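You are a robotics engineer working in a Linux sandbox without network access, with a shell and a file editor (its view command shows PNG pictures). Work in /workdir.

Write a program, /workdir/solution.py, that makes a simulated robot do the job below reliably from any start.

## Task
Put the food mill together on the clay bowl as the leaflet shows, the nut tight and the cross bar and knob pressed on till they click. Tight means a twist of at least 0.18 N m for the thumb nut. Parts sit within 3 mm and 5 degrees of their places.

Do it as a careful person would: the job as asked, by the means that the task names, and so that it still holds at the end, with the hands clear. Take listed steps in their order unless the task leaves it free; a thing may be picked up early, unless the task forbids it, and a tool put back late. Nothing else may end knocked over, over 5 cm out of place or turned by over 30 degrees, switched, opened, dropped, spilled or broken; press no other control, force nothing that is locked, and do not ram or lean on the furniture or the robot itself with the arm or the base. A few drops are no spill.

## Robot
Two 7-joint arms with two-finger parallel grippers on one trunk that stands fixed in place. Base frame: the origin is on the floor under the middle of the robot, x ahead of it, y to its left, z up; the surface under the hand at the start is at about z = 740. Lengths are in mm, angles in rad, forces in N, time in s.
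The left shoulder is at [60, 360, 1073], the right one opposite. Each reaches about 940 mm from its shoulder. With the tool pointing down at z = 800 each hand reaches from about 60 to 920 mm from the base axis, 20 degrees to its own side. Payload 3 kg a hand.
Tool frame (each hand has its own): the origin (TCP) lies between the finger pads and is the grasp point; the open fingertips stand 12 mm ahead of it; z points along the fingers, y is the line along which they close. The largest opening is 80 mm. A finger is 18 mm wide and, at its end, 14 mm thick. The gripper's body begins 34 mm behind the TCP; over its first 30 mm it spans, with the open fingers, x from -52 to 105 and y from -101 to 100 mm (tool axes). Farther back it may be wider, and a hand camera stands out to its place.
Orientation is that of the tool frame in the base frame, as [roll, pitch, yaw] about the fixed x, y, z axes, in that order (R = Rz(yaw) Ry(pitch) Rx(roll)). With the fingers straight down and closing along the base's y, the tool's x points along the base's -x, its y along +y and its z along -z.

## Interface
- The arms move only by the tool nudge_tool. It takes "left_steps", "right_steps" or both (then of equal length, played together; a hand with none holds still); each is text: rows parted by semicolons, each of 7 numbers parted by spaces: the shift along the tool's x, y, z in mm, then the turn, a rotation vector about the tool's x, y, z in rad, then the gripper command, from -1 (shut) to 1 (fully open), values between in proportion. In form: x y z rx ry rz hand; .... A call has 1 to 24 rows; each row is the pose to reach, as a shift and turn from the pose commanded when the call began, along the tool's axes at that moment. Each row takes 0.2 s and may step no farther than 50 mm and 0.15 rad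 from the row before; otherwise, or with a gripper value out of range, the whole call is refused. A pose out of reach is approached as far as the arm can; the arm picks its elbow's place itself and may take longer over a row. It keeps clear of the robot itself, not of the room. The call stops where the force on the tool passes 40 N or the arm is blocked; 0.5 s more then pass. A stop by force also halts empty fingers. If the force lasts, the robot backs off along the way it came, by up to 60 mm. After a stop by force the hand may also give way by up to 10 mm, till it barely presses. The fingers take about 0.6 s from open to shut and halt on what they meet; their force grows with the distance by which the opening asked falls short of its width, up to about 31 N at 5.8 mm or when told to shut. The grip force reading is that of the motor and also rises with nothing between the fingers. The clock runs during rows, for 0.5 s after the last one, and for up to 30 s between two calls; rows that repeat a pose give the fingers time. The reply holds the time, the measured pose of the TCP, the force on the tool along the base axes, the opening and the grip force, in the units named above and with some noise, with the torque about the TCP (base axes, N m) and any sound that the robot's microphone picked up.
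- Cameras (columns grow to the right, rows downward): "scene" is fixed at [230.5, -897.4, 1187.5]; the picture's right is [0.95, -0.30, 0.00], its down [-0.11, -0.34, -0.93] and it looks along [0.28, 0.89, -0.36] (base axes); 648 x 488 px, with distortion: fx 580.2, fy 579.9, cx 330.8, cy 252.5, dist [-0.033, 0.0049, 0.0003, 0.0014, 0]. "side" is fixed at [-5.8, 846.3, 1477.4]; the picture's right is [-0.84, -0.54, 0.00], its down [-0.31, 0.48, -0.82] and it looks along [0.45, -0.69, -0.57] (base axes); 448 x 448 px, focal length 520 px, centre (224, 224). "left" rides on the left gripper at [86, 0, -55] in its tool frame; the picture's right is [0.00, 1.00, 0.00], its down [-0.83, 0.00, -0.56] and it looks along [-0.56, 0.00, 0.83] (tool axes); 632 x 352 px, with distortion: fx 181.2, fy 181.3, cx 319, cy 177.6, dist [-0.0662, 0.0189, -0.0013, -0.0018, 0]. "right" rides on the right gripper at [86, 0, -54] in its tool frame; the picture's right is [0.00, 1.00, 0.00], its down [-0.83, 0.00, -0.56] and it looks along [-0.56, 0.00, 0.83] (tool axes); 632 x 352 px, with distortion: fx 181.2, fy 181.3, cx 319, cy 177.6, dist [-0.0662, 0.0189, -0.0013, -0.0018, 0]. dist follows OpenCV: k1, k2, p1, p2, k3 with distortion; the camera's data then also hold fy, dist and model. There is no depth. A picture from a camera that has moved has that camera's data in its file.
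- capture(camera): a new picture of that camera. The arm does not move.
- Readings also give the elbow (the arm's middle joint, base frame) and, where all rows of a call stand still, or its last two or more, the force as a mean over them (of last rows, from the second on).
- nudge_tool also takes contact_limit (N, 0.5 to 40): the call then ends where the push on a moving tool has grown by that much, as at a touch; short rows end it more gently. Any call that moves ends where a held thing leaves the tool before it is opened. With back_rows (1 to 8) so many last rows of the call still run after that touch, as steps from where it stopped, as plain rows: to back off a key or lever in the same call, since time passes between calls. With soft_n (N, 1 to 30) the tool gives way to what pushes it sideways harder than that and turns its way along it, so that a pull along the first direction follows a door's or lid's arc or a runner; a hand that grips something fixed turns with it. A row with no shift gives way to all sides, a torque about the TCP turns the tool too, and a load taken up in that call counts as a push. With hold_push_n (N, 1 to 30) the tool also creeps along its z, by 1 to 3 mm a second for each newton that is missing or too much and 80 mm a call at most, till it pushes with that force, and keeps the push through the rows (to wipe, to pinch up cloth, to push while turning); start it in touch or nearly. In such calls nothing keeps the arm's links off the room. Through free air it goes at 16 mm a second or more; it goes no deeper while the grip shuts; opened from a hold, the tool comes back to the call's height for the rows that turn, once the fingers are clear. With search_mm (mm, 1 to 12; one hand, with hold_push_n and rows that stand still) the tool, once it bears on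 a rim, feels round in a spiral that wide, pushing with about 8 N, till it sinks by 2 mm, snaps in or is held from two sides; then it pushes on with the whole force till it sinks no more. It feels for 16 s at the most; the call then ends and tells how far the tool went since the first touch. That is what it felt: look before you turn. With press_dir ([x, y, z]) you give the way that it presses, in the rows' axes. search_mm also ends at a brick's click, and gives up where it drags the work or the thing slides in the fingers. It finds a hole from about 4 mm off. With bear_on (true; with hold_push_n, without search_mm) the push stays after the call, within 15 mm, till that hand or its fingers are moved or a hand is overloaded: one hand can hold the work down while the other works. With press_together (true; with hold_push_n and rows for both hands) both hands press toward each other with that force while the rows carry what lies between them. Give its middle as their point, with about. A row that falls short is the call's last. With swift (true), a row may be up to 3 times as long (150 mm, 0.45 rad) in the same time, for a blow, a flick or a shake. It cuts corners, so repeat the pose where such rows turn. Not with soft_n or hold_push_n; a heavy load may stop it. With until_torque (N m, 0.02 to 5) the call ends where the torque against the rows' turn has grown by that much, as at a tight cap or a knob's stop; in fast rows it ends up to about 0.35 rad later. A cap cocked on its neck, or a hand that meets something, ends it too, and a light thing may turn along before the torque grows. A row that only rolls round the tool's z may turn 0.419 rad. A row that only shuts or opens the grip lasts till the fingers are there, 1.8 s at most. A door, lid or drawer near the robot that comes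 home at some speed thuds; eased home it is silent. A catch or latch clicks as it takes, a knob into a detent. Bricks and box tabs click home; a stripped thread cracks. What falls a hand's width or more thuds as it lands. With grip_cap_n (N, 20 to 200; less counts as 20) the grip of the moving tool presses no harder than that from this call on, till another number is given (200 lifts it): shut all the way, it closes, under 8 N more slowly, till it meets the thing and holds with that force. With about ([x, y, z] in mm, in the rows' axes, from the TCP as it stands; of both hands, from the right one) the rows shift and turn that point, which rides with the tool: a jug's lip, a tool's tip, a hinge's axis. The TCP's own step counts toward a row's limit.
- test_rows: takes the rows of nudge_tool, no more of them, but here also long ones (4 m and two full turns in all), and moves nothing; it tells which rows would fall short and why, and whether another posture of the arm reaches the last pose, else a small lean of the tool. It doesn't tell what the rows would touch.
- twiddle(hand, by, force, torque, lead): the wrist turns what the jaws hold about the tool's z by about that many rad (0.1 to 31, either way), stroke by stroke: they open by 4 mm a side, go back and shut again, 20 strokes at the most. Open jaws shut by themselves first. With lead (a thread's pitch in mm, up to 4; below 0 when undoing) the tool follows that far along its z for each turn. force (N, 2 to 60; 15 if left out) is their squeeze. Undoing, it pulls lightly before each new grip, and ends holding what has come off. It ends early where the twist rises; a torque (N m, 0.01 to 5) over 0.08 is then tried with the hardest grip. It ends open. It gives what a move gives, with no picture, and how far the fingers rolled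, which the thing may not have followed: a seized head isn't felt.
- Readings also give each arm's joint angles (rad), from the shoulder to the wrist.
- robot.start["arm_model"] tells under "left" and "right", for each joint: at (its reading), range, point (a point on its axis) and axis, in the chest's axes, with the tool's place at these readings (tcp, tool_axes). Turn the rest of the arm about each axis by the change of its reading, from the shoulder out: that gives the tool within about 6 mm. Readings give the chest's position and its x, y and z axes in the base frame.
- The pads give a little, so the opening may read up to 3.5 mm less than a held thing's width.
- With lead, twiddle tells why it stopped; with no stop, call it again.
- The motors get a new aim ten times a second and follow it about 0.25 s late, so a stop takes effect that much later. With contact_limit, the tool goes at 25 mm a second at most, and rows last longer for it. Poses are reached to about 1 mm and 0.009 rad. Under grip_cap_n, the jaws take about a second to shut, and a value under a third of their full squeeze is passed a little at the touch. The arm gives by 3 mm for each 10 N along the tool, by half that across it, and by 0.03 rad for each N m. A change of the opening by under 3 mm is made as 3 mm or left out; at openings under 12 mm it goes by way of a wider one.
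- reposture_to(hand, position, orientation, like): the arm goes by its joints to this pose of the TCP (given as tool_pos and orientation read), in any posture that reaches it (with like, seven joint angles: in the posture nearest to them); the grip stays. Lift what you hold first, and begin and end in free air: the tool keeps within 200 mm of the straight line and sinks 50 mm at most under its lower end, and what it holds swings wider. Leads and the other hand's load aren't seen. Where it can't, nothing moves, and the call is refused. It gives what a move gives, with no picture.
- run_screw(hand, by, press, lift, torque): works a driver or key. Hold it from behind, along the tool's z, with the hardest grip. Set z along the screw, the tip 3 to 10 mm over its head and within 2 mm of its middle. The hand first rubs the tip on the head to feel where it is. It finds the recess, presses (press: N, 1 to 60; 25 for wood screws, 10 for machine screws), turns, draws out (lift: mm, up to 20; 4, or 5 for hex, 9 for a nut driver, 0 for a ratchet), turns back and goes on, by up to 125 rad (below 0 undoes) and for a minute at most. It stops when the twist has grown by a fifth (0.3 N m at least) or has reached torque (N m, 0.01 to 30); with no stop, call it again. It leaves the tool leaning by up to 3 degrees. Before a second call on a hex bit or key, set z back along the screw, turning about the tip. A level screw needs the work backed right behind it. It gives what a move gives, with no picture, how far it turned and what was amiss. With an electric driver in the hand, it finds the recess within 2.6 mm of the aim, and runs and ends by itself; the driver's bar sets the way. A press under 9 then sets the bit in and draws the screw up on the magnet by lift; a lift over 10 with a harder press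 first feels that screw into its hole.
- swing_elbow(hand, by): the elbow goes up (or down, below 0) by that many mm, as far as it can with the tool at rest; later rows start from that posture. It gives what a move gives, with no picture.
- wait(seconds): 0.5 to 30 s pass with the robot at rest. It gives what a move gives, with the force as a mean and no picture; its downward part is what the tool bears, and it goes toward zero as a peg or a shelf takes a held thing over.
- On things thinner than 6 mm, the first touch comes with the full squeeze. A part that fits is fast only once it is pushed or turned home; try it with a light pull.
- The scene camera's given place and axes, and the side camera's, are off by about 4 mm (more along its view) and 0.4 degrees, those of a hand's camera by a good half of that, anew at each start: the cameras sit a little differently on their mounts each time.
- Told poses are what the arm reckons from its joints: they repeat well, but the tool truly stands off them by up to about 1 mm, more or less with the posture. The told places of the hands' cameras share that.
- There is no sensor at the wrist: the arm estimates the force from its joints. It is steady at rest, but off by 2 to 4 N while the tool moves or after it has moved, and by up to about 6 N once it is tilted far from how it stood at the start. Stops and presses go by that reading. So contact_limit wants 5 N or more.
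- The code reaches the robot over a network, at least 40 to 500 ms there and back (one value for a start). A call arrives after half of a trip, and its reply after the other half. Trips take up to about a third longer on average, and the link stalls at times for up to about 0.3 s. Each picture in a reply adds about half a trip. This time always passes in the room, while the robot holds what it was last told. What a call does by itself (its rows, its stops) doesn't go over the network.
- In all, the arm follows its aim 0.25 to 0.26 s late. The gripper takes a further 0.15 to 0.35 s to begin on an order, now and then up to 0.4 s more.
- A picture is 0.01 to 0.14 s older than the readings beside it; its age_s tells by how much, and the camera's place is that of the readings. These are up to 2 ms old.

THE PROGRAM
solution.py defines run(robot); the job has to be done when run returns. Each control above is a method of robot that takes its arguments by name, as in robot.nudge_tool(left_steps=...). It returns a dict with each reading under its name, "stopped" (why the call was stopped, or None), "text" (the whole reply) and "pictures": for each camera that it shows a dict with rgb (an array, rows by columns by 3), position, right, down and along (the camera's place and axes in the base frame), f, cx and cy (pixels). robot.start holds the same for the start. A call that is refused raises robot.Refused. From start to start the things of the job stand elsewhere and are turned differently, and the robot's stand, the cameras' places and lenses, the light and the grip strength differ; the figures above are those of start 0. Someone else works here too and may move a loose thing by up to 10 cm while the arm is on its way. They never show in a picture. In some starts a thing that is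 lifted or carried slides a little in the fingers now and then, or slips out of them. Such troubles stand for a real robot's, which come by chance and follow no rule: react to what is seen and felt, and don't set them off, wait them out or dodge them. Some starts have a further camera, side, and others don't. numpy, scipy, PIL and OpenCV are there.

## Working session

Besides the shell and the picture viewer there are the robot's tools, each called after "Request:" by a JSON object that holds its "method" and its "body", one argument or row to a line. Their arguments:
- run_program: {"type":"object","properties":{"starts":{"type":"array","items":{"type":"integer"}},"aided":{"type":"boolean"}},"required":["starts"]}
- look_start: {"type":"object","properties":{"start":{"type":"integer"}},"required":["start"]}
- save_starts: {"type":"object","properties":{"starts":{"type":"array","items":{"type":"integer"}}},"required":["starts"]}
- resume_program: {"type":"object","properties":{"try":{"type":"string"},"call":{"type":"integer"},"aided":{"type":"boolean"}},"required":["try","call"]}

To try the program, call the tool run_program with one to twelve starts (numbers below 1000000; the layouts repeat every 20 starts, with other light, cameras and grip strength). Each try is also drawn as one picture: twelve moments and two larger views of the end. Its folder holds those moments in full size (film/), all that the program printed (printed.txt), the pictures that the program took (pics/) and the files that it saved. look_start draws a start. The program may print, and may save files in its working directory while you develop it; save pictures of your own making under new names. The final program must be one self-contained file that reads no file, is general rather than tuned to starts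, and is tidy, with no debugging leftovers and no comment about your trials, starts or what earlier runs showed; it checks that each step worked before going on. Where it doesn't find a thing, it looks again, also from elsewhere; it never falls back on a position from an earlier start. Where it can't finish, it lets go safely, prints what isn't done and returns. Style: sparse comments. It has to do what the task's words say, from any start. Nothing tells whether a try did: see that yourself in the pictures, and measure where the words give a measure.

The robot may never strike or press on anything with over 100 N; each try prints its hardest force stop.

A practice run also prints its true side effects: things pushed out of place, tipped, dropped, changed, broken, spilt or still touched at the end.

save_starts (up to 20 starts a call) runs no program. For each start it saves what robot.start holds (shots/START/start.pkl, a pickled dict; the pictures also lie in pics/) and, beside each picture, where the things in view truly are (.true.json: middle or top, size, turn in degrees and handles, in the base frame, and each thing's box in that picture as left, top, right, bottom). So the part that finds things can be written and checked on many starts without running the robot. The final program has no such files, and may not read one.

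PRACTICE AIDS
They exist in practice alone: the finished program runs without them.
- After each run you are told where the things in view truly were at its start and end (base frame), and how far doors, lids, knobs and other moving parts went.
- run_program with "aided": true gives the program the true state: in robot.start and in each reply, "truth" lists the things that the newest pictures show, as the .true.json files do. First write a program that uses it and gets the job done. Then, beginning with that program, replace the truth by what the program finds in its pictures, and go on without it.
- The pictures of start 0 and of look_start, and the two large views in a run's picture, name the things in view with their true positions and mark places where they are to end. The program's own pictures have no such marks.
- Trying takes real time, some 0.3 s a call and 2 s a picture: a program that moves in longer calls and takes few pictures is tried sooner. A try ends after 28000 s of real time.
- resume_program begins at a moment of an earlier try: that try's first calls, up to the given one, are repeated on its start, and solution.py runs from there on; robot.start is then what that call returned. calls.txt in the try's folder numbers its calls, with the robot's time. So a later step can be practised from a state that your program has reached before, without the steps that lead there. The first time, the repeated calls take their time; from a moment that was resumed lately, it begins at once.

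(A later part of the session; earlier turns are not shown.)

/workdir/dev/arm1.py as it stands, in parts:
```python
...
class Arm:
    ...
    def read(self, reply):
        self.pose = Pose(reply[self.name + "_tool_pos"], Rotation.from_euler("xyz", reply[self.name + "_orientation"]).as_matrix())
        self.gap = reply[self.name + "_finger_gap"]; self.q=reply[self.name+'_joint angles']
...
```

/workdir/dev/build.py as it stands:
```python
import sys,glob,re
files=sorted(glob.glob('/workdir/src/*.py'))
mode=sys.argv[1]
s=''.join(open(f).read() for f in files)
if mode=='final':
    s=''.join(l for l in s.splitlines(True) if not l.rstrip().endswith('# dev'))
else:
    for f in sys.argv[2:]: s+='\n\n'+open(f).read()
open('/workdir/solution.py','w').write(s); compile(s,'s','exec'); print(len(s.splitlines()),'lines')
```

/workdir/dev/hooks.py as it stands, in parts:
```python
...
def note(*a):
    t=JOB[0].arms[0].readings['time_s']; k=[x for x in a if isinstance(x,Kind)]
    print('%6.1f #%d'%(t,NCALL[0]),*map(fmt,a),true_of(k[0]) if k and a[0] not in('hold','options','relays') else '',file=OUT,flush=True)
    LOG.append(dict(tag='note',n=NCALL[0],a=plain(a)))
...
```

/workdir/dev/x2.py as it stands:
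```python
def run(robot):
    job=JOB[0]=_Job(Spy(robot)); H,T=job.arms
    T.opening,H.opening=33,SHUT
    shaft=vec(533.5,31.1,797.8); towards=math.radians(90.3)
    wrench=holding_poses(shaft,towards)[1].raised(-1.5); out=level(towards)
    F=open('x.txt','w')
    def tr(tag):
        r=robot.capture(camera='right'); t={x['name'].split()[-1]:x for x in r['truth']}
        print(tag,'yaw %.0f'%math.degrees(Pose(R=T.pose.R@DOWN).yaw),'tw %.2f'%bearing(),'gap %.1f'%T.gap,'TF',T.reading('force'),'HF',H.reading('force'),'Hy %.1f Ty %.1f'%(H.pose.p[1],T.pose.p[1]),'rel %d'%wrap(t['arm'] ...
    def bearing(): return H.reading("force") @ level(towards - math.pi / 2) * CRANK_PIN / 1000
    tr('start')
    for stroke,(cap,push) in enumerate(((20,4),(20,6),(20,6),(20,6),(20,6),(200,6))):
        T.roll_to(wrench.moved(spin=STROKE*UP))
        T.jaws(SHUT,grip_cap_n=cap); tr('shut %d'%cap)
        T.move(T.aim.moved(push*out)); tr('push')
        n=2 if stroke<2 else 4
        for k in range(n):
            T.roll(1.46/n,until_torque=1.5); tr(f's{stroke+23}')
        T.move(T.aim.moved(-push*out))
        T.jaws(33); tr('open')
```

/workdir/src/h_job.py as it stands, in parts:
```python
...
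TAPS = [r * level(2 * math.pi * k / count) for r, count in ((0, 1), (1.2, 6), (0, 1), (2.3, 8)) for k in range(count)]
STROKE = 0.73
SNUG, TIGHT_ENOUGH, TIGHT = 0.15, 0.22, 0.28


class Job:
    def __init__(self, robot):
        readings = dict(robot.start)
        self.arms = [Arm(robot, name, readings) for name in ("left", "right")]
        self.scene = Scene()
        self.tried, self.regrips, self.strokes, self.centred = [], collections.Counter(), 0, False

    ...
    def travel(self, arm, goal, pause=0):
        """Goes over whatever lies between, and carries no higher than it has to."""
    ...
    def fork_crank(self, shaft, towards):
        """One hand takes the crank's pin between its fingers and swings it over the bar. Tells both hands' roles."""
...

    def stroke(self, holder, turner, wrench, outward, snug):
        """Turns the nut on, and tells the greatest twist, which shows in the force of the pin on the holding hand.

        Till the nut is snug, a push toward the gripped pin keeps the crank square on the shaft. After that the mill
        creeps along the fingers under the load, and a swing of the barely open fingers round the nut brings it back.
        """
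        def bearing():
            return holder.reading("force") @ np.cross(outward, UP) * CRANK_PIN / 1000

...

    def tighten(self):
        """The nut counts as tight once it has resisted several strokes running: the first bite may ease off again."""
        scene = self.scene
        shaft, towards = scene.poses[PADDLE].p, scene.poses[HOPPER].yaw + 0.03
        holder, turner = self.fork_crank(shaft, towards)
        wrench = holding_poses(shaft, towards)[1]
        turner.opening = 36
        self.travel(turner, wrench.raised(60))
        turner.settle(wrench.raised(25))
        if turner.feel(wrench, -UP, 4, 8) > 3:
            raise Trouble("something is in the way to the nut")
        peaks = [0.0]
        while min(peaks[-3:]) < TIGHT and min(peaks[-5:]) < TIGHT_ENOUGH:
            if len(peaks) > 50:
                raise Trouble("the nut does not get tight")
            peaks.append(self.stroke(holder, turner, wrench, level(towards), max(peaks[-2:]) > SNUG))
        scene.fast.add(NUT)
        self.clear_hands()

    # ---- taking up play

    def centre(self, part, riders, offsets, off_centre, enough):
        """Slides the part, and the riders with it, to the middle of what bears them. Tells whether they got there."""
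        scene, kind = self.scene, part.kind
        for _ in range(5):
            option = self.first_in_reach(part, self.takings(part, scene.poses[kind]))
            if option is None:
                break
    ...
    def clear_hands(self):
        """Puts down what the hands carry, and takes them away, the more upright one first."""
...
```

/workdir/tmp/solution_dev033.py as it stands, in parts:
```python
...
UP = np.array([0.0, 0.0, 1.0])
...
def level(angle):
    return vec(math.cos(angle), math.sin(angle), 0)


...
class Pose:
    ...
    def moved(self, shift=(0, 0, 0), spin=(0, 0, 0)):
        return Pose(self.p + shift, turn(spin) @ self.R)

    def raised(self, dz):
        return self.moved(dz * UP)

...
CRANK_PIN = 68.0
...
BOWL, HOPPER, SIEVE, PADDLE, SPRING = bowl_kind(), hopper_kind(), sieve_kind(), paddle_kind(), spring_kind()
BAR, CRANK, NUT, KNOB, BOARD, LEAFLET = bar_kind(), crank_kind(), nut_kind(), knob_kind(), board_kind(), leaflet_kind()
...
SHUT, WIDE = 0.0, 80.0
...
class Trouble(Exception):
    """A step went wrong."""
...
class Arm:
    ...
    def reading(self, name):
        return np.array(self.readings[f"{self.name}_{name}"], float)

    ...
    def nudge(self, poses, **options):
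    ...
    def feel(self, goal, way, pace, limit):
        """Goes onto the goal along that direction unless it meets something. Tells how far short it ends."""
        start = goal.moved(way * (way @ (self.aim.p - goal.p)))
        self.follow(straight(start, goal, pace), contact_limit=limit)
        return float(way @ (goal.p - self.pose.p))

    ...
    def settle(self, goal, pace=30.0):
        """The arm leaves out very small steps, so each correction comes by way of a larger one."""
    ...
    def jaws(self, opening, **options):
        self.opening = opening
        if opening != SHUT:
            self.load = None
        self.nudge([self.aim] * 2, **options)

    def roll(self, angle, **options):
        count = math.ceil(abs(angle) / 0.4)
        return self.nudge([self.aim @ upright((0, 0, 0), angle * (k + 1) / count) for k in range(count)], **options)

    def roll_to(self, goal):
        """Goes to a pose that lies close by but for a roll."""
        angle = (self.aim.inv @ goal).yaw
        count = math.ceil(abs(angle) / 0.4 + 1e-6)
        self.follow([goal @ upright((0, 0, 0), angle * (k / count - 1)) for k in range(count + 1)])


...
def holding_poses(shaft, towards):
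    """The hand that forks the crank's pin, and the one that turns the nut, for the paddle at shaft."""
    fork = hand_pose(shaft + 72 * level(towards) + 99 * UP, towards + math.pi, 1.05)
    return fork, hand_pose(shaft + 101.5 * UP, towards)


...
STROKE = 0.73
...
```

```bash
cd /workdir && cat runs/034_start42/x.txt
```

```text
start yaw 48 tw 0.01 gap 32.8 TF [ 0.5  0.9 -1.2] HF [0.1 0.5 1. ] Hy 103.2 Ty 31.4 rel 5 crank 90.0 1 [870.0, 898.0] nut-pad -149 z 880.0 [533.0, 33.0] 
shut 20 yaw 132 tw 0.07 gap 23.8 TF [ 0.8  1.2 -1. ] HF [ 1.  -1.1  0.2] Hy 102.8 Ty 31.1 rel 6 crank 90.0 1 [870.0, 898.0] nut-pad -155 z 880.0 [533.0, 32.0] 
push yaw 132 tw 0.05 gap 23.8 TF [ 0.7 -4.2  0.5] HF [0.7 0.5 0.8] Hy 104.5 Ty 32.7 rel 6 crank 90.0 1 [870.0, 898.0] nut-pad -155 z 880.0 [533.0, 34.0] 
s23 yaw 90 tw 0.10 gap 23.8 TF [-1.6 -3.6 -0.2] HF [1.4 1.  0.5] Hy 104.8 Ty 32.7 rel 6 crank 90.0 1 [870.0, 898.0] nut-pad 164 z 880.0 [534.0, 35.0] 
s23 yaw 49 tw 0.08 gap 23.8 TF [-1.5 -2.8  0.9] HF [1.2 1.2 1. ] Hy 105.0 Ty 33.2 rel 6 crank 90.0 1 [870.0, 898.0] nut-pad 122 z 880.0 [534.0, 35.0] 
open yaw 48 tw 0.10 gap 32.8 TF [ 1.3  2.2 -0.9] HF [1.4 0.  1.3] Hy 103.4 Ty 31.2 rel 6 crank 90.0 1 [870.0, 898.0] nut-pad 122 z 880.0 [534.0, 33.0] 
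shut 20 yaw 132 tw 0.07 gap 23.8 TF [ 1.4  0.9 -0.1] HF [ 1.  -0.8  0.6] Hy 103.1 Ty 31.1 rel 5 crank 90.0 1 [870.0, 898.0] nut-pad 114 z 880.0 [533.0, 33.0] 
push yaw 132 tw 0.02 gap 23.8 TF [ 1.  -7.6  0.1] HF [0.3 3.3 2.1] Hy 105.4 Ty 33.9 rel 4 crank 90.0 1 [870.0, 898.0] nut-pad 113 z 880.0 [533.0, 35.0] 
s24 yaw 90 tw 0.05 gap 23.8 TF [ 0.5 -8.2  2.8] HF [0.7 3.3 2.1] Hy 105.7 Ty 34.0 rel 5 crank 90.0 1 [870.0, 898.0] nut-pad 73 z 879.0 [534.0, 36.0] 
s24 yaw 48 tw 0.06 gap 23.8 TF [-3.4 -5.6 -0.3] HF [0.9 3.2 2.5] Hy 105.6 Ty 34.4 rel 5 crank 90.0 1 [870.0, 898.0] nut-pad 31 z 879.0 [534.0, 36.0] 
open yaw 49 tw 0.09 gap 32.8 TF [ 0.3  0.9 -1.2] HF [1.3 0.6 3.8] Hy 103.0 Ty 30.3 rel 4 crank 90.0 1 [870.0, 898.0] nut-pad 30 z 879.0 [533.0, 33.0] 
shut 20 yaw 132 tw 0.02 gap 24.1 TF [ 1.4  4.2 -2.4] HF [0.3 0.  3.4] Hy 102.8 Ty 31.1 rel 4 crank 89.0 1 [870.0, 898.0] nut-pad 29 z 879.0 [532.0, 33.0] 
push yaw 132 tw 0.06 gap 23.8 TF [-0.5 -6.4 -1.5] HF [0.8 3.3 3.6] Hy 105.5 Ty 34.4 rel 5 crank 90.0 1 [870.0, 898.0] nut-pad 25 z 879.0 [533.0, 35.0] 
s25 yaw 111 tw 0.08 gap 23.8 TF [ 1.3 -5.7 -0.9] HF [1.1 3.  4.1] Hy 105.5 Ty 34.4 rel 5 crank 90.0 1 [870.0, 898.0] nut-pad 4 z 879.0 [534.0, 35.0] 
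s25 yaw 90 tw 0.12 gap 23.8 TF [ 0.4 -5.5  0.2] HF [1.8 1.8 4. ] Hy 105.4 Ty 34.2 rel 4 crank 89.0 1 [871.0, 898.0] nut-pad -17 z 879.0 [533.0, 35.0] 
s25 yaw 70 tw 0.17 gap 23.8 TF [-1.9 -6.1  0. ] HF [2.5 2.5 4.1] Hy 105.2 Ty 34.3 rel 4 crank 89.0 0 [871.0, 897.0] nut-pad -37 z 879.0 [534.0, 35.0] 
s25 yaw 49 tw 0.22 gap 24.8 TF [-1.1 -1.4 -2.3] HF [3.3 1.6 4.9] Hy 104.8 Ty 36.4 rel 4 crank 87.0 0 [871.0, 897.0] nut-pad -43 z 879.0 [532.0, 35.0] 
open yaw 49 tw 0.10 gap 33.1 TF [-0.5  0.9 -2.4] HF [ 1.4 -0.2  5.2] Hy 102.6 Ty 33.7 rel 5 crank 88.0 1 [871.0, 898.0] nut-pad -43 z 879.0 [531.0, 33.0] 
shut 20 yaw 132 tw 0.09 gap 25.6 TF [ 0.9  1.4 -1.2] HF [1.3 0.4 5.6] Hy 102.7 Ty 30.6 rel 4 crank 88.0 1 [871.0, 898.0] nut-pad -44 z 879.0 [531.0, 33.0] 
push yaw 132 tw 0.12 gap 25.6 TF [ -1.5 -10.6  -0.7] HF [1.7 5.7 4.7] Hy 106.0 Ty 33.7 rel 4 crank 88.0 1 [871.0, 898.0] nut-pad -44 z 879.0 [532.0, 36.0] 
s26 yaw 111 tw 0.10 gap 23.8 TF [-1.8 -2.7  0. ] HF [1.5 3.6 5.4] Hy 105.2 Ty 35.8 rel 4 crank 89.0 1 [871.0, 898.0] nut-pad -43 z 879.0 [533.0, 36.0] 
s26 yaw 91 tw 0.32 gap 25.2 TF [-3.1  0.1  1.8] HF [4.7 2.5 4.6] Hy 104.6 Ty 36.8 rel 5 crank 88.0 0 [871.0, 897.0] nut-pad -45 z 879.0 [532.0, 35.0] 
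s26 yaw 69 tw 0.20 gap 24.8 TF [ 1.3 -0.7 -0.8] HF [3.  1.5 3.8] Hy 103.9 Ty 36.9 rel 5 crank 89.0 1 [871.0, 898.0] nut-pad -46 z 879.0 [532.0, 34.0] 
s26 yaw 49 tw 0.23 gap 24.8 TF [-0.1  1.6 -0.3] HF [3.3 1.8 5.1] Hy 103.7 Ty 37.2 rel 4 crank 87.0 0 [871.0, 897.0] nut-pad -46 z 879.0 [531.0, 34.0] 
open yaw 49 tw 0.14 gap 32.8 TF [-0.6  2.2 -0.4] HF [ 2.1 -0.8  4.7] Hy 102.3 Ty 34.3 rel 4 crank 87.0 1 [871.0, 898.0] nut-pad -46 z 880.0 [529.0, 33.0] 
shut 20 yaw 132 tw 0.14 gap 25.2 TF [-0.3 -0.7 -2. ] HF [ 2.1 -0.5  4.7] Hy 102.8 Ty 30.2 rel 5 crank 88.0 1 [871.0, 898.0] nut-pad -46 z 880.0 [531.0, 33.0] 
push yaw 132 tw 0.10 gap 25.2 TF [ 0.1 -7.2 -1. ] HF [1.5 3.5 4.4] Hy 105.7 Ty 33.4 rel 5 crank 88.0 1 [870.0, 898.0] nut-pad -46 z 879.0 [531.0, 36.0] 
s27 yaw 111 tw 0.20 gap 24.5 TF [-1.8 -2.3 -1.5] HF [3.  2.1 3.8] Hy 104.8 Ty 36.2 rel 4 crank 89.0 1 [871.0, 898.0] nut-pad -46 z 879.0 [533.0, 36.0] 
s27 yaw 91 tw 0.35 gap 25.2 TF [-3.3  0.9 -0.3] HF [5.1 0.3 3.7] Hy 103.9 Ty 36.7 rel 5 crank 88.0 0 [871.0, 898.0] nut-pad -46 z 879.0 [532.0, 35.0] 
s27 yaw 69 tw 0.16 gap 24.8 TF [ 0.5  1.2 -1.3] HF [2.3 0.6 4.5] Hy 103.5 Ty 36.7 rel 5 crank 89.0 1 [871.0, 898.0] nut-pad -46 z 879.0 [532.0, 34.0] 
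s27 yaw 49 tw 0.21 gap 24.8 TF [-1.7  0.  -1.8] HF [3.1 0.3 4.5] Hy 103.5 Ty 37.2 rel 4 crank 87.0 1 [871.0, 898.0] nut-pad -47 z 879.0 [531.0, 34.0] 
open yaw 49 tw 0.05 gap 32.8 TF [-0.3  2.8 -0.6] HF [ 0.8 -0.9  3.7] Hy 102.2 Ty 34.5 rel 4 crank 87.0 1 [870.0, 898.0] nut-pad -47 z 880.0 [529.0, 33.0] 
shut 200 yaw 132 tw 0.09 gap 24.8 TF [-0.3  2.4 -1.3] HF [ 1.3 -1.5  3.3] Hy 102.5 Ty 30.4 rel 4 crank 87.0 1 [871.0, 898.0] nut-pad -46 z 880.0 [530.0, 33.0] 
push yaw 132 tw 0.14 gap 24.8 TF [-1.9 -6.5  0.4] HF [2.1 3.7 2.2] Hy 105.8 Ty 33.4 rel 4 crank 87.0 1 [870.0, 898.0] nut-pad -46 z 880.0 [531.0, 37.0] 
s28 yaw 111 tw 0.18 gap 24.1 TF [-3.4 -2.7 -1.9] HF [2.6 2.6 1.7] Hy 105.3 Ty 36.1 rel 5 crank 89.0 1 [871.0, 898.0] nut-pad -46 z 879.0 [533.0, 36.0] 
s28 yaw 91 tw 0.47 gap 23.8 TF [-5.  -2.2 -1.4] HF [6.9 2.1 1. ] Hy 105.1 Ty 37.2 rel 5 crank 86.0 1 [871.0, 898.0] nut-pad -56 z 879.0 [531.0, 37.0] 
s28 yaw 70 tw 0.37 gap 25.2 TF [-2.8 -0.1 -1.8] HF [5.5 0.6 1.4] Hy 104.4 Ty 37.4 rel 5 crank 86.0 0 [871.0, 897.0] nut-pad -63 z 879.0 [531.0, 36.0] 
s28 yaw 48 tw 0.13 gap 24.5 TF [-0.2  1.8 -2. ] HF [1.9 0.  2.4] Hy 103.6 Ty 36.6 rel 5 crank 88.0 0 [871.0, 897.0] nut-pad -64 z 879.0 [531.0, 35.0] 
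open yaw 48 tw 0.09 gap 32.8 TF [-0.7  1.6 -1.7] HF [ 1.4 -1.4  2.2] Hy 102.8 Ty 34.1 rel 4 crank 89.0 1 [871.0, 898.0] nut-pad -64 z 880.0 [532.0, 34.0] 
```

```bash
cd /workdir && python3 - <<'EOF'
s=open('dev/x2.py').read()
a=s.index("    for stroke,(cap")
s=s[:a]+'''    for stroke,(cap,push) in enumerate(((20,5),(20,5),(20,5),(200,0),(200,0),(200,0))):
        T.roll_to(wrench.moved(spin=STROKE*UP))
        T.jaws(SHUT,grip_cap_n=cap); tr('shut %d'%cap)
        if push:
            T.nudge([T.aim.moved(push*out)]); H.nudge([H.aim.moved(-push*out)]); tr('push')
        n=2 if stroke<2 else 4
        for k in range(n):
            T.roll(1.46/n,until_torque=1.5); tr(f's{stroke+23}')
        if push:
            T.nudge([T.aim.moved(-push*out)]); H.nudge([H.aim.moved(push*out)])
        T.jaws(33); tr('open')
        if stroke==2: H.jaws(13)
'''
open('dev/x2.py','w').write(s)
EOF
python3 dev/build.py dev dev/hooks.py dev/x2.py
```

```text
1889 lines
```

Request:
{"method": "resume_program", "body": {
  "try": "runs/033_start42",
  "call": 484,
  "aided": true
}}

```text
start 42: the program ran to its end; ended at 838 s after 87 calls; force stops 0; side effects: none; picture: runs/035_start42/film.png
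truly, at the start (base frame, mm): clay bowl middle [533.0, 32.0, 781.0], turned -88.0 degrees; mill hopper middle [698.0, 329.0, 780.0], turned -163.0 degrees; sieve disc middle [342.0, 299.0, 750.0], turned 175.0 degrees; mill paddle middle [348.0, 7.0, 786.0], turned 25.0 degrees; mill spring middle [420.0, -395.0, 757.0], turned -95.0 degrees; crank arm middle [676.0, -19.0, 753.0], turned 95.0 degrees; cross bar middle [437.0, -202.0, 759.0], turned -88.0 degrees; thumb nut middle [537.0, -308.0, 747.0], turned 138.0 degrees; crank knob middle [326.0, -454.0, 759.0], turned -103.0 degrees; wide drying board middle [398.0, -223.0, 748.0], turned -88.0 degrees; instruction leaflet middle [747.0, -328.0, 873.0], turned -100.0 degrees
truly, at the end (base frame, mm): clay bowl middle [533.0, 32.0, 781.0], turned -88.0 degrees; mill hopper middle [574.0, 34.0, 832.0], turned 88.0 degrees; sieve disc middle [531.0, 35.0, 805.0], turned -65.0 degrees; mill paddle middle [531.0, 35.0, 843.0], turned -100.0 degrees; mill spring middle [530.0, 35.0, 843.0], turned -18.0 degrees; crank arm middle [533.0, 69.0, 884.0], turned 86.0 degrees; cross bar middle [531.0, 35.0, 865.0], turned -91.0 degrees; thumb nut middle [531.0, 35.0, 887.0], turned 40.0 degrees; crank knob middle [326.0, -454.0, 759.0], turned -103.0 degrees; wide drying board middle [398.0, -223.0, 748.0], turned -88.0 degrees; instruction leaflet middle [747.0, -328.0, 873.0], turned -100.0 degrees
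```

```bash
cd /workdir && cat runs/035_start42/x.txt
```

```text
start yaw 48 tw 0.01 gap 32.8 TF [ 0.5  0.9 -1.2] HF [0.1 0.5 1. ] Hy 103.2 Ty 31.4 rel 5 crank 90.0 1 [870.0, 898.0] nut-pad -149 z 880.0 [533.0, 33.0] 
shut 20 yaw 132 tw 0.04 gap 23.8 TF [1.7 1.  0. ] HF [ 0.6 -0.7  0.2] Hy 102.8 Ty 30.8 rel 6 crank 90.0 1 [870.0, 898.0] nut-pad -155 z 880.0 [533.0, 32.0] 
push yaw 132 tw 0.09 gap 23.8 TF [ 1.1 -7.8  1.8] HF [ 1.3 10.5  3.5] Hy 104.0 Ty 32.6 rel 3 crank 88.0 0 [871.0, 897.0] nut-pad -156 z 880.0 [533.0, 34.0] 
s23 yaw 90 tw 0.13 gap 23.8 TF [-4.5 -8.3  1.8] HF [ 1.9 10.1  3.5] Hy 103.3 Ty 31.6 rel 4 crank 89.0 1 [871.0, 898.0] nut-pad 162 z 880.0 [534.0, 34.0] 
s23 yaw 49 tw 0.13 gap 23.8 TF [-2.  -8.2 -1.2] HF [1.9 8.7 2.7] Hy 103.0 Ty 32.1 rel 4 crank 89.0 1 [871.0, 898.0] nut-pad 121 z 880.0 [534.0, 33.0] 
open yaw 49 tw 0.12 gap 32.8 TF [0.  1.7 0.1] HF [ 1.8 -0.9  1.8] Hy 102.4 Ty 30.5 rel 4 crank 90.0 1 [870.0, 898.0] nut-pad 120 z 880.0 [534.0, 32.0] 
shut 20 yaw 132 tw 0.07 gap 23.8 TF [-0.4  0.1 -2.1] HF [ 1.  -1.1  1.8] Hy 102.4 Ty 30.9 rel 7 crank 90.0 2 [869.0, 898.0] nut-pad 117 z 880.0 [532.0, 32.0] 
push yaw 132 tw 0.08 gap 23.8 TF [-1.5 -8.3 -1.1] HF [1.2 9.3 2.3] Hy 103.3 Ty 32.7 rel 4 crank 88.0 1 [871.0, 898.0] nut-pad 115 z 880.0 [533.0, 34.0] 
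s24 yaw 90 tw 0.11 gap 23.8 TF [-0.4 -8.2  0. ] HF [1.6 8.6 1.8] Hy 103.1 Ty 32.1 rel 5 crank 89.0 1 [871.0, 898.0] nut-pad 74 z 879.0 [534.0, 34.0] 
s24 yaw 48 tw 0.08 gap 23.8 TF [ 0.  -8.7 -0.1] HF [1.2 8.2 2.2] Hy 102.9 Ty 32.4 rel 5 crank 89.0 1 [871.0, 898.0] nut-pad 32 z 879.0 [534.0, 34.0] 
open yaw 49 tw 0.07 gap 32.8 TF [ 0.7  0.9 -0.4] HF [ 1.1 -1.7  1.7] Hy 102.5 Ty 30.7 rel 4 crank 90.0 1 [870.0, 898.0] nut-pad 30 z 879.0 [534.0, 33.0] 
shut 20 yaw 132 tw 0.07 gap 23.8 TF [-0.1  0.4 -0.9] HF [ 1.1 -1.5  1.5] Hy 102.4 Ty 30.9 rel 5 crank 89.0 1 [870.0, 898.0] nut-pad 27 z 879.0 [533.0, 33.0] 
push yaw 132 tw 0.03 gap 23.8 TF [-0.1 -7.1 -1.2] HF [0.4 9.8 2.5] Hy 103.7 Ty 32.8 rel 4 crank 88.0 1 [871.0, 898.0] nut-pad 26 z 879.0 [533.0, 34.0] 
s25 yaw 111 tw 0.04 gap 23.8 TF [-1.7 -8.9  1.7] HF [0.6 9.8 2.8] Hy 103.5 Ty 32.3 rel 4 crank 88.0 1 [871.0, 898.0] nut-pad 5 z 879.0 [534.0, 34.0] 
s25 yaw 90 tw 0.04 gap 23.8 TF [-0.3 -7.9 -0.7] HF [0.5 9.7 3.3] Hy 103.5 Ty 32.0 rel 5 crank 89.0 0 [871.0, 897.0] nut-pad -16 z 879.0 [534.0, 34.0] 
s25 yaw 70 tw 0.11 gap 23.8 TF [-0.8 -7.2 -2.4] HF [1.6 9.6 3.3] Hy 103.3 Ty 32.2 rel 4 crank 88.0 0 [871.0, 897.0] nut-pad -36 z 879.0 [534.0, 34.0] 
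s25 yaw 49 tw 0.17 gap 25.2 TF [-0.3 -5.8 -1.6] HF [2.4 6.6 2.4] Hy 101.8 Ty 33.5 rel 4 crank 87.0 0 [871.0, 897.0] nut-pad -41 z 879.0 [532.0, 33.0] 
open yaw 49 tw 0.10 gap 33.1 TF [ 1.3  0.7 -3.1] HF [ 1.5 -2.9  1.9] Hy 101.1 Ty 32.7 rel 5 crank 88.0 1 [871.0, 898.0] nut-pad -40 z 879.0 [531.0, 32.0] 
shut 200 yaw 132 tw 0.04 gap 25.2 TF [ 1.2  0.5 -1. ] HF [ 0.6 -0.3  0. ] Hy 102.4 Ty 30.4 rel 5 crank 88.0 0 [871.0, 897.0] nut-pad -40 z 879.0 [533.0, 32.0] 
s26 yaw 111 tw 0.12 gap 25.2 TF [-1.2  0.9 -1.6] HF [1.7 0.1 0.3] Hy 102.3 Ty 30.3 rel 5 crank 87.0 0 [871.0, 897.0] nut-pad -60 z 879.0 [533.0, 32.0] 
s26 yaw 90 tw 0.18 gap 25.2 TF [-1.8  1.5 -1.1] HF [ 2.6 -0.2 -0.1] Hy 102.3 Ty 30.3 rel 5 crank 87.0 0 [871.0, 897.0] nut-pad -80 z 879.0 [533.0, 32.0] 
s26 yaw 69 tw 0.20 gap 25.2 TF [-4.5  0.9 -1.9] HF [ 3.  -0.2 -1.1] Hy 102.3 Ty 30.7 rel 5 crank 87.0 0 [871.0, 897.0] nut-pad -99 z 879.0 [533.0, 32.0] 
s26 yaw 48 tw 0.18 gap 23.8 TF [-2.3  2.3 -0.6] HF [ 2.6  0.4 -1.3] Hy 102.3 Ty 30.8 rel 5 crank 87.0 0 [871.0, 897.0] nut-pad -101 z 879.0 [533.0, 32.0] 
open yaw 48 tw 0.05 gap 33.5 TF [ 0.1  1.4 -1. ] HF [ 0.8  0.5 -0.5] Hy 102.4 Ty 30.5 rel 4 crank 87.0 0 [871.0, 897.0] nut-pad -101 z 879.0 [533.0, 32.0] 
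shut 200 yaw 132 tw 0.04 gap 24.1 TF [0.2 0.2 0.3] HF [ 0.6  0.5 -0.5] Hy 102.4 Ty 31.0 rel 4 crank 87.0 0 [871.0, 897.0] nut-pad -101 z 879.0 [533.0, 31.0] 
s27 yaw 111 tw 0.24 gap 24.1 TF [-1.7  1.1 -0.2] HF [ 3.5  0.3 -0.9] Hy 102.4 Ty 31.2 rel 5 crank 86.0 0 [871.0, 897.0] nut-pad -120 z 879.0 [533.0, 32.0] 
s27 yaw 90 tw 0.31 gap 24.1 TF [-4.8  1.6 -1.5] HF [ 4.5  0.3 -1. ] Hy 102.5 Ty 31.4 rel 5 crank 85.0 0 [871.0, 897.0] nut-pad -140 z 879.0 [533.0, 32.0] 
s27 yaw 70 tw 0.36 gap 24.1 TF [-2.2  0.6 -1.6] HF [ 5.3  0.  -1.6] Hy 102.4 Ty 31.4 rel 5 crank 85.0 0 [871.0, 897.0] nut-pad -161 z 879.0 [532.0, 32.0] 
s27 yaw 49 tw 0.43 gap 24.5 TF [-6.6  1.  -1.5] HF [ 6.3 -0.4 -2.5] Hy 102.5 Ty 31.7 rel 5 crank 84.0 0 [871.0, 897.0] nut-pad -179 z 879.0 [532.0, 32.0] 
open yaw 49 tw 0.04 gap 33.5 TF [-0.9  1.6 -1.4] HF [ 0.6  0.9 -0.9] Hy 102.3 Ty 31.7 rel 5 crank 86.0 0 [871.0, 897.0] nut-pad -179 z 879.0 [531.0, 32.0] 
shut 200 yaw 132 tw 0.01 gap 24.8 TF [-1.6  0.4 -1.4] HF [ 0.1  1.5 -0.4] Hy 102.4 Ty 31.0 rel 5 crank 87.0 0 [871.0, 897.0] nut-pad -180 z 879.0 [532.0, 33.0] 
s28 yaw 111 tw 0.00 gap 24.5 TF [ 0.3 -1.8 -1.2] HF [ 0.   1.5 -1.2] Hy 102.1 Ty 30.5 rel 5 crank 87.0 0 [871.0, 897.0] nut-pad -179 z 879.0 [533.0, 34.0] 
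s28 yaw 91 tw 0.37 gap 23.8 TF [-5.2  1.3 -1.8] HF [ 5.5  0.9 -1.6] Hy 103.4 Ty 32.2 rel 5 crank 82.0 0 [871.0, 897.0] nut-pad 173 z 879.0 [530.0, 36.0] 
s28 yaw 70 tw 0.44 gap 23.8 TF [-7.5  0.9 -2.6] HF [ 6.5  0.7 -1.7] Hy 103.4 Ty 32.5 rel 5 crank 82.0 0 [871.0, 897.0] nut-pad 153 z 879.0 [531.0, 36.0] 
s28 yaw 49 tw 0.33 gap 24.8 TF [-5.   0.7 -2.4] HF [ 4.9  0.9 -1.2] Hy 102.0 Ty 32.8 rel 5 crank 84.0 0 [871.0, 898.0] nut-pad 139 z 879.0 [531.0, 34.0] 
open yaw 50 tw -0.03 gap 32.8 TF [ 0.   0.3 -1.7] HF [-0.5  1.4 -0.5] Hy 102.1 Ty 33.3 rel 6 crank 86.0 0 [871.0, 897.0] nut-pad 140 z 879.0 [531.0, 35.0] 
```

```bash
cd /workdir && python3 - <<'EOF'
s=open('dev/x2.py').read()
a=s.index("    for stroke,(cap")
s=s[:a]+'''    for stroke,(cap,push) in enumerate(((20,4),(20,4),(20,4),(20,4),(200,0),(200,0),(200,0))):
        if not push and H.opening==SHUT: H.jaws(13)
        T.roll_to(wrench.moved(spin=(STROKE-0.35*(push>0))*UP))
        T.jaws(SHUT,grip_cap_n=cap); tr('shut %d'%cap)
        if push:
            T.roll(-0.35); tr('back')
            T.nudge([T.aim.moved(push*out)]); H.nudge([H.aim.moved(-push*out)]); tr('push')
        n=2 if stroke<2 else 4
        for k in range(n):
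            T.roll(1.46/n,until_torque=1.5); tr(f's{stroke+23}')
        if push:
            T.nudge([T.aim.moved(-push*out)]); H.nudge([H.aim.moved(push*out)])
        T.jaws(33); tr('open')
'''
open('dev/x2.py','w').write(s)
EOF
python3 dev/build.py dev dev/hooks.py dev/x2.py
```

```text
1890 lines
```

Request:
{"method": "resume_program", "body": {
  "try": "runs/033_start42",
  "call": 484,
  "aided": true
}}

```text
start 42: the program ran to its end; ended at 851 s after 113 calls; force stops 0; side effects: none; picture: runs/036_start42/film.png
truly, at the start (base frame, mm): clay bowl middle [533.0, 32.0, 781.0], turned -88.0 degrees; mill hopper middle [698.0, 329.0, 780.0], turned -163.0 degrees; sieve disc middle [342.0, 299.0, 750.0], turned 175.0 degrees; mill paddle middle [348.0, 7.0, 786.0], turned 25.0 degrees; mill spring middle [420.0, -395.0, 757.0], turned -95.0 degrees; crank arm middle [676.0, -19.0, 753.0], turned 95.0 degrees; cross bar middle [437.0, -202.0, 759.0], turned -88.0 degrees; thumb nut middle [537.0, -308.0, 747.0], turned 138.0 degrees; crank knob middle [326.0, -454.0, 759.0], turned -103.0 degrees; wide drying board middle [398.0, -223.0, 748.0], turned -88.0 degrees; instruction leaflet middle [747.0, -328.0, 873.0], turned -100.0 degrees
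truly, at the end (base frame, mm): clay bowl middle [533.0, 32.0, 781.0], turned -88.0 degrees; mill hopper middle [575.0, 32.0, 832.0], turned 89.0 degrees; sieve disc middle [532.0, 34.0, 805.0], turned -66.0 degrees; mill paddle middle [532.0, 34.0, 843.0], turned -102.0 degrees; mill spring middle [531.0, 34.0, 843.0], turned -18.0 degrees; crank arm middle [534.0, 68.0, 884.0], turned 86.0 degrees; cross bar middle [532.0, 33.0, 865.0], turned -91.0 degrees; thumb nut middle [532.0, 34.0, 887.0], turned 75.0 degrees; crank knob middle [326.0, -454.0, 759.0], turned -103.0 degrees; wide drying board middle [398.0, -223.0, 748.0], turned -88.0 degrees; instruction leaflet middle [747.0, -328.0, 873.0], turned -100.0 degrees
```

```bash
cd /workdir && cat runs/036_start42/x.txt
```

```text
start yaw 48 tw 0.01 gap 32.8 TF [ 0.5  0.9 -1.2] HF [0.1 0.5 1. ] Hy 103.2 Ty 31.4 rel 5 crank 90.0 1 [870.0, 898.0] nut-pad -149 z 880.0 [533.0, 33.0] 
shut 20 yaw 112 tw 0.06 gap 25.6 TF [1.8 0.3 0.9] HF [ 0.9 -0.1  0.6] Hy 103.0 Ty 30.7 rel 5 crank 90.0 1 [870.0, 898.0] nut-pad -149 z 880.0 [533.0, 33.0] 
back yaw 132 tw 0.03 gap 25.2 TF [ 0.  -0.3  0.3] HF [ 0.5 -0.3  0.8] Hy 102.8 Ty 30.7 rel -6 crank 90.0 1 [870.0, 898.0] nut-pad -140 z 880.0 [533.0, 32.0] 
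push yaw 132 tw 0.04 gap 25.2 TF [ 0.2 -6.1  0. ] HF [0.5 7.3 2. ] Hy 103.5 Ty 31.7 rel -6 crank 89.0 1 [870.0, 898.0] nut-pad -140 z 880.0 [533.0, 33.0] 
s23 yaw 90 tw 0.09 gap 23.8 TF [ 0.9 -5.4  0.1] HF [1.3 4.2 2.8] Hy 101.5 Ty 33.7 rel 0 crank 90.0 1 [870.0, 898.0] nut-pad -158 z 880.0 [533.0, 32.0] 
s23 yaw 49 tw 0.10 gap 23.8 TF [ 0.1 -2.5 -1.8] HF [1.4 4.7 2.8] Hy 101.5 Ty 33.2 rel 0 crank 89.0 1 [870.0, 898.0] nut-pad 162 z 880.0 [532.0, 32.0] 
open yaw 49 tw 0.08 gap 32.8 TF [ 1.6  2.  -0.7] HF [ 1.2 -2.4  1.1] Hy 102.3 Ty 30.7 rel 0 crank 89.0 1 [870.0, 898.0] nut-pad 161 z 880.0 [532.0, 32.0] 
shut 20 yaw 112 tw 0.14 gap 25.6 TF [ 0.1  0.1 -2.6] HF [ 2.  -1.9  1.1] Hy 102.6 Ty 31.0 rel 0 crank 89.0 1 [870.0, 898.0] nut-pad 161 z 880.0 [533.0, 32.0] 
back yaw 132 tw 0.10 gap 25.6 TF [-1.2  0.2 -1.7] HF [ 1.5 -1.8  1.2] Hy 102.3 Ty 31.2 rel -6 crank 89.0 1 [870.0, 898.0] nut-pad 176 z 880.0 [533.0, 32.0] 
push yaw 132 tw 0.07 gap 25.6 TF [-1.  -5.6 -1.1] HF [1.  7.9 3.1] Hy 103.0 Ty 32.3 rel -6 crank 89.0 1 [870.0, 898.0] nut-pad 175 z 880.0 [534.0, 33.0] 
s24 yaw 90 tw 0.10 gap 25.2 TF [ 0.4 -5.3  0.2] HF [1.4 5.8 3.1] Hy 102.3 Ty 32.4 rel 0 crank 89.0 1 [871.0, 898.0] nut-pad 143 z 880.0 [533.0, 33.0] 
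s24 yaw 48 tw 0.08 gap 23.8 TF [ 2.1 -3.1 -3.4] HF [1.2 3.7 2.4] Hy 100.7 Ty 33.5 rel 0 crank 88.0 1 [870.0, 898.0] nut-pad 118 z 880.0 [532.0, 31.0] 
open yaw 49 tw 0.07 gap 32.8 TF [ 0.1  2.9 -1.5] HF [ 1.  -2.8  0.4] Hy 102.0 Ty 30.3 rel 0 crank 88.0 1 [870.0, 898.0] nut-pad 118 z 880.0 [532.0, 32.0] 
shut 20 yaw 112 tw 0.10 gap 25.6 TF [-0.1  1.9 -0.6] HF [ 1.5 -2.4  0.6] Hy 102.3 Ty 30.7 rel 0 crank 88.0 1 [870.0, 898.0] nut-pad 118 z 880.0 [532.0, 32.0] 
back yaw 132 tw 0.09 gap 25.6 TF [-1.2  2.9 -2.6] HF [ 1.4 -2.2  0.6] Hy 102.0 Ty 31.0 rel -6 crank 89.0 1 [870.0, 898.0] nut-pad 131 z 880.0 [532.0, 32.0] 
push yaw 132 tw 0.06 gap 25.2 TF [-0.5 -4.9 -0.8] HF [0.8 7.5 2.4] Hy 103.1 Ty 32.0 rel -6 crank 89.0 1 [871.0, 898.0] nut-pad 131 z 880.0 [533.0, 33.0] 
s25 yaw 111 tw 0.09 gap 25.2 TF [-3.7 -7.5  0.8] HF [1.3 6.7 2.8] Hy 102.6 Ty 32.1 rel 0 crank 89.0 1 [871.0, 898.0] nut-pad 117 z 880.0 [533.0, 33.0] 
s25 yaw 90 tw 0.04 gap 24.1 TF [-1.2 -3.4  2. ] HF [0.6 6.3 3.4] Hy 100.9 Ty 34.0 rel 0 crank 89.0 1 [871.0, 898.0] nut-pad 113 z 880.0 [533.0, 32.0] 
s25 yaw 69 tw 0.06 gap 23.8 TF [ 0.1 -3.4 -0.4] HF [0.8 4.3 2. ] Hy 100.7 Ty 33.4 rel 0 crank 89.0 1 [871.0, 898.0] nut-pad 92 z 880.0 [533.0, 31.0] 
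s25 yaw 48 tw 0.06 gap 23.8 TF [ 1.3 -3.1 -1.2] HF [0.8 4.1 1.9] Hy 100.7 Ty 33.0 rel 0 crank 89.0 1 [871.0, 898.0] nut-pad 71 z 879.0 [532.0, 31.0] 
open yaw 49 tw 0.07 gap 32.8 TF [ 0.2  2.8 -0.8] HF [ 1.1 -3.   1. ] Hy 101.5 Ty 30.4 rel 0 crank 89.0 1 [870.0, 898.0] nut-pad 72 z 880.0 [532.0, 31.0] 
shut 20 yaw 112 tw 0.12 gap 25.2 TF [-1.  -1.4 -1. ] HF [ 1.7 -1.6  1.3] Hy 102.2 Ty 31.1 rel -1 crank 89.0 1 [870.0, 898.0] nut-pad 71 z 879.0 [533.0, 32.0] 
back yaw 132 tw 0.07 gap 25.2 TF [-0.1  2.8 -1.3] HF [ 1.1 -2.2  1.5] Hy 101.9 Ty 31.3 rel -7 crank 89.0 1 [870.0, 898.0] nut-pad 85 z 880.0 [533.0, 32.0] 
push yaw 132 tw 0.10 gap 25.2 TF [ 0.3 -3.1  0.1] HF [1.4 6.1 2.3] Hy 102.9 Ty 32.6 rel -6 crank 90.0 1 [871.0, 898.0] nut-pad 85 z 880.0 [534.0, 33.0] 
s26 yaw 111 tw 0.08 gap 25.2 TF [-2.1 -4.3 -1.4] HF [1.2 6.7 3.4] Hy 102.7 Ty 32.3 rel -5 crank 90.0 1 [870.0, 898.0] nut-pad 65 z 879.0 [534.0, 33.0] 
s26 yaw 90 tw 0.08 gap 25.2 TF [-1.4 -4.1 -0.9] HF [1.2 5.5 2.4] Hy 101.7 Ty 33.0 rel 0 crank 90.0 1 [870.0, 898.0] nut-pad 55 z 879.0 [534.0, 32.0] 
s26 yaw 69 tw 0.13 gap 23.8 TF [ 0.5 -2.4  0.6] HF [1.9 3.6 2.1] Hy 100.2 Ty 33.9 rel 1 crank 90.0 1 [870.0, 898.0] nut-pad 48 z 879.0 [532.0, 31.0] 
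s26 yaw 49 tw 0.14 gap 23.8 TF [ 0.6 -3.7 -0.3] HF [2.  4.  2.1] Hy 100.5 Ty 33.7 rel 0 crank 89.0 1 [870.0, 898.0] nut-pad 27 z 879.0 [532.0, 31.0] 
open yaw 48 tw 0.13 gap 32.8 TF [ 1.3  1.7 -1.3] HF [ 2.  -2.9  1.4] Hy 101.6 Ty 32.4 rel 0 crank 88.0 1 [870.0, 898.0] nut-pad 28 z 879.0 [531.0, 32.0] 
shut 200 yaw 132 tw 0.08 gap 23.4 TF [-0.6 -0.3 -1. ] HF [ 1.2 -0.6 -0.1] Hy 102.6 Ty 31.1 rel 1 crank 87.0 1 [870.0, 897.0] nut-pad 25 z 879.0 [533.0, 32.0] 
s27 yaw 111 tw 0.10 gap 23.4 TF [-2.   2.8 -1. ] HF [ 1.4 -0.5 -0.1] Hy 102.7 Ty 30.9 rel 7 crank 87.0 0 [871.0, 897.0] nut-pad 10 z 879.0 [533.0, 33.0] 
s27 yaw 90 tw 0.09 gap 23.4 TF [-1.2  1.7 -1.5] HF [ 1.3 -0.5 -0.1] Hy 102.5 Ty 30.8 rel 7 crank 87.0 0 [871.0, 897.0] nut-pad -11 z 879.0 [533.0, 32.0] 
s27 yaw 69 tw 0.11 gap 23.4 TF [-0.6  1.6 -0.5] HF [ 1.6 -0.7 -0.2] Hy 102.5 Ty 30.7 rel 7 crank 87.0 0 [871.0, 897.0] nut-pad -32 z 879.0 [533.0, 32.0] 
s27 yaw 48 tw 0.12 gap 23.4 TF [-2.8 -0.9 -0.6] HF [ 1.8 -0.9 -1.2] Hy 102.6 Ty 31.1 rel 7 crank 87.0 0 [871.0, 897.0] nut-pad -53 z 879.0 [533.0, 32.0] 
open yaw 49 tw 0.05 gap 33.5 TF [ 0.1  0.1 -2. ] HF [ 0.7 -0.5 -0.7] Hy 102.6 Ty 30.6 rel 7 crank 87.0 0 [871.0, 897.0] nut-pad -53 z 879.0 [533.0, 32.0] 
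shut 200 yaw 132 tw 0.05 gap 24.1 TF [-0.4  1.4 -1.6] HF [ 0.7 -0.2 -0.3] Hy 102.6 Ty 31.1 rel 7 crank 87.0 0 [871.0, 897.0] nut-pad -53 z 879.0 [533.0, 32.0] 
s28 yaw 111 tw 0.15 gap 24.1 TF [ 0.1  0.2 -1.3] HF [ 2.2 -0.7 -0.5] Hy 102.6 Ty 31.2 rel 7 crank 86.0 0 [871.0, 897.0] nut-pad -73 z 879.0 [532.0, 33.0] 
s28 yaw 91 tw 0.18 gap 24.1 TF [-2.6  0.5 -1.3] HF [ 2.7 -0.6 -0.8] Hy 102.6 Ty 31.0 rel 8 crank 87.0 0 [871.0, 897.0] nut-pad -94 z 879.0 [533.0, 33.0] 
s28 yaw 70 tw 0.26 gap 24.1 TF [-2.3  1.7 -1.7] HF [ 3.8 -1.3 -0.8] Hy 102.4 Ty 30.9 rel 8 crank 87.0 0 [871.0, 897.0] nut-pad -115 z 879.0 [533.0, 32.0] 
s28 yaw 49 tw 0.31 gap 24.1 TF [-4.8  1.1 -1.5] HF [ 4.6 -1.8 -1.6] Hy 102.4 Ty 30.9 rel 8 crank 87.0 0 [871.0, 897.0] nut-pad -136 z 879.0 [533.0, 32.0] 
open yaw 49 tw 0.07 gap 33.1 TF [-1.2  0.8 -0.9] HF [ 1.  -0.7  0.4] Hy 102.4 Ty 30.7 rel 8 crank 88.0 0 [871.0, 897.0] nut-pad -136 z 879.0 [533.0, 33.0] 
shut 200 yaw 132 tw 0.06 gap 24.8 TF [-1.2  0.6 -2.2] HF [ 0.9 -0.8 -0.2] Hy 102.4 Ty 30.7 rel 8 crank 88.0 0 [871.0, 897.0] nut-pad -136 z 879.0 [533.0, 32.0] 
s29 yaw 112 tw 0.31 gap 24.8 TF [-2.7 -0.7  0. ] HF [ 4.6 -0.9 -1.3] Hy 102.7 Ty 30.9 rel 7 crank 84.0 0 [871.0, 897.0] nut-pad -153 z 879.0 [531.0, 33.0] 
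s29 yaw 90 tw 0.07 gap 24.5 TF [-1.2 -1.3  2.7] HF [ 1.1 -0.6 -0.8] Hy 102.3 Ty 30.9 rel 8 crank 88.0 0 [871.0, 897.0] nut-pad -154 z 879.0 [533.0, 33.0] 
s29 yaw 70 tw 0.34 gap 23.8 TF [-5.5  2.1 -2.4] HF [ 5.  -1.4 -1.3] Hy 103.0 Ty 31.3 rel 8 crank 85.0 0 [871.0, 897.0] nut-pad -164 z 879.0 [532.0, 34.0] 
s29 yaw 49 tw 0.46 gap 23.8 TF [-7.7  3.1 -1.2] HF [ 6.7 -1.5 -1.8] Hy 102.8 Ty 31.6 rel 7 crank 84.0 0 [871.0, 897.0] nut-pad 176 z 879.0 [532.0, 34.0] 
open yaw 50 tw 0.11 gap 33.5 TF [-1.1  1.5 -0.9] HF [ 1.6 -0.7 -0.2] Hy 102.5 Ty 32.0 rel 8 crank 86.0 0 [871.0, 897.0] nut-pad 177 z 879.0 [532.0, 34.0] 
```

```bash
cd /workdir && cat tmp/ed.py
python3 - <<'EOF'
exec(open('tmp/ed.py').read())
f='src/h_job.py'
s=open(f).read()
a=s.index('    def stroke(self, holder'); b=s.index('    # ---- taking up play')
s=s[:a]+'''    def tighten(self):
        scene = self.scene
        shaft, towards = scene.poses[PADDLE].p, scene.poses[HOPPER].yaw + 0.03
        holder, turner = self.fork_crank(shaft, towards)
        wrench = holding_poses(shaft, towards)[1]
        turner.opening = 36
        self.travel(turner, wrench.raised(60))
        turner.settle(wrench.raised(25))
        if turner.feel(wrench, -UP, 4, 8) > 3:
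            raise Trouble("something is in the way to the nut")
        screwing = Screwing(holder, turner, wrench, level(towards))
        screwing.run_down()
        screwing.square_crank()
        screwing.pull_tight()
        scene.fast.add(NUT)
        self.clear_hands()

'''+s[b:]
s=s.replace('''STROKE = 0.73
SNUG, TIGHT_ENOUGH, TIGHT = 0.15, 0.22, 0.28
''','')
s=s.replace("self.tried, self.regrips, self.strokes, self.centred = [], collections.Counter(), 0, False","self.tried, self.regrips, self.centred = [], collections.Counter(), False")
open(f,'w').write(s)
open('src/g_screw.py','w').write('''

# ---------------------------------------------------------------- screwing the nut on

STROKE, BACK_ROLL = 0.73, 0.35
SNUG, CLAMPING, TIGHT = 0.15, 0.22, 0.28


class Screwing:
    """The holder has the crank's pin between its fingers, and the turner works the nut stroke by stroke."""

    def __init__(self, holder, turner, wrench, outward):
        self.holder, self.turner, self.wrench, self.outward = holder, turner, wrench, outward
        self.strokes, self.unloaded = 0, 0.0

    def bearing(self):
        """The twist on the nut shows in the force of the pin on the holder."""
        return self.holder.reading("force") @ np.cross(self.outward, UP) * CRANK_PIN / 1000

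    def swing(self, angle):
        self.turner.roll_to(self.wrench.raised(-min(0.2 * self.strokes, 1.5)).moved(spin=angle * UP))

    def take(self, angle, squeeze=200):
        self.strokes += 1
        if self.strokes > 65:
            raise Trouble("the nut does not get tight")
        self.swing(angle)
        self.unloaded = self.bearing()
        self.turner.jaws(SHUT, grip_cap_n=squeeze)
        if self.turner.gap < 20:
            raise Trouble("the nut is not on its stud")

    def turn(self, steps, enough):
        """Turns the nut on by a stroke, or till it resists enough. Tells the greatest twist."""
        twists = []
        for _ in range(steps):
            stopped = self.turner.roll(2 * STROKE / steps, until_torque=0.6)
            twists.append(self.bearing() - self.unloaded)
            if stopped or twists[-1] > enough:
                break
        note("stroke", self.strokes, twists, self.holder.gap)  # dev
        return max(twists)

    def push(self, way):
        for arm, sign in ((self.turner, 1), (self.holder, -1)):
            arm.nudge([arm.aim.moved(sign * way * self.outward)])

    def run_down(self):
        twist = 0
        while twist < SNUG:
            self.take(STROKE, squeeze=20)
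            twist = self.turn(2, SNUG)
            self.turner.jaws(33)

    def square_crank(self):
        """The nut has dragged the shaft to the end of its play in the crank, so it is eased and run down anew.

        A roll back takes the shaft to the other end. From there a push toward the pin wedges it in the middle.
        """
        for _ in range(2):
            self.take(-STROKE)
            self.turner.roll(-2 * STROKE, until_torque=0.6)
            self.turner.jaws(33)
        self.holder.jaws(SHUT, grip_cap_n=20)
        twist = 0
        while twist < CLAMPING:
            self.take(STROKE - BACK_ROLL)
            self.turner.roll(-BACK_ROLL)
            self.push(4)
            twist = self.turn(6, CLAMPING)
            self.push(-4)
            self.turner.jaws(33)
        self.holder.jaws(13)

    def pull_tight(self):
        """The nut counts as tight once it has resisted several strokes running: one bite may ease off again.

        The mill creeps under the load, and a swing of the barely open fingers round the nut brings it back.
        """
        twists = [0.0]
        while min(twists[-3:]) < TIGHT and min(twists[-5:]) < CLAMPING:
            self.swing(-STROKE)
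            self.take(STROKE)
            twists.append(self.turn(8, TIGHT))
            self.turner.jaws(28)
''')
EOF
ls src; python3 dev/build.py dev dev/hooks.py
```

```text
def sub(f,a,b,n=1):
    s=open('/workdir/src/'+f).read(); assert s.count(a)>=1,(f,a); assert n==0 or s.count(a)==n,(f,a,s.count(a)); open('/workdir/src/'+f,'w').write(s.replace(a,b))
def cut(f,a,b,new):
    s=open('/workdir/src/'+f).read(); i=s.index(a); j=s.index(b,i) if b else len(s); open('/workdir/src/'+f,'w').write(s[:i]+new+s[j:])
a_geom.py
b_shape.py
c_parts.py
d_vision.py
e_arm.py
f_plan.py
g_scene.py
g_screw.py
h_job.py
1912 lines
```

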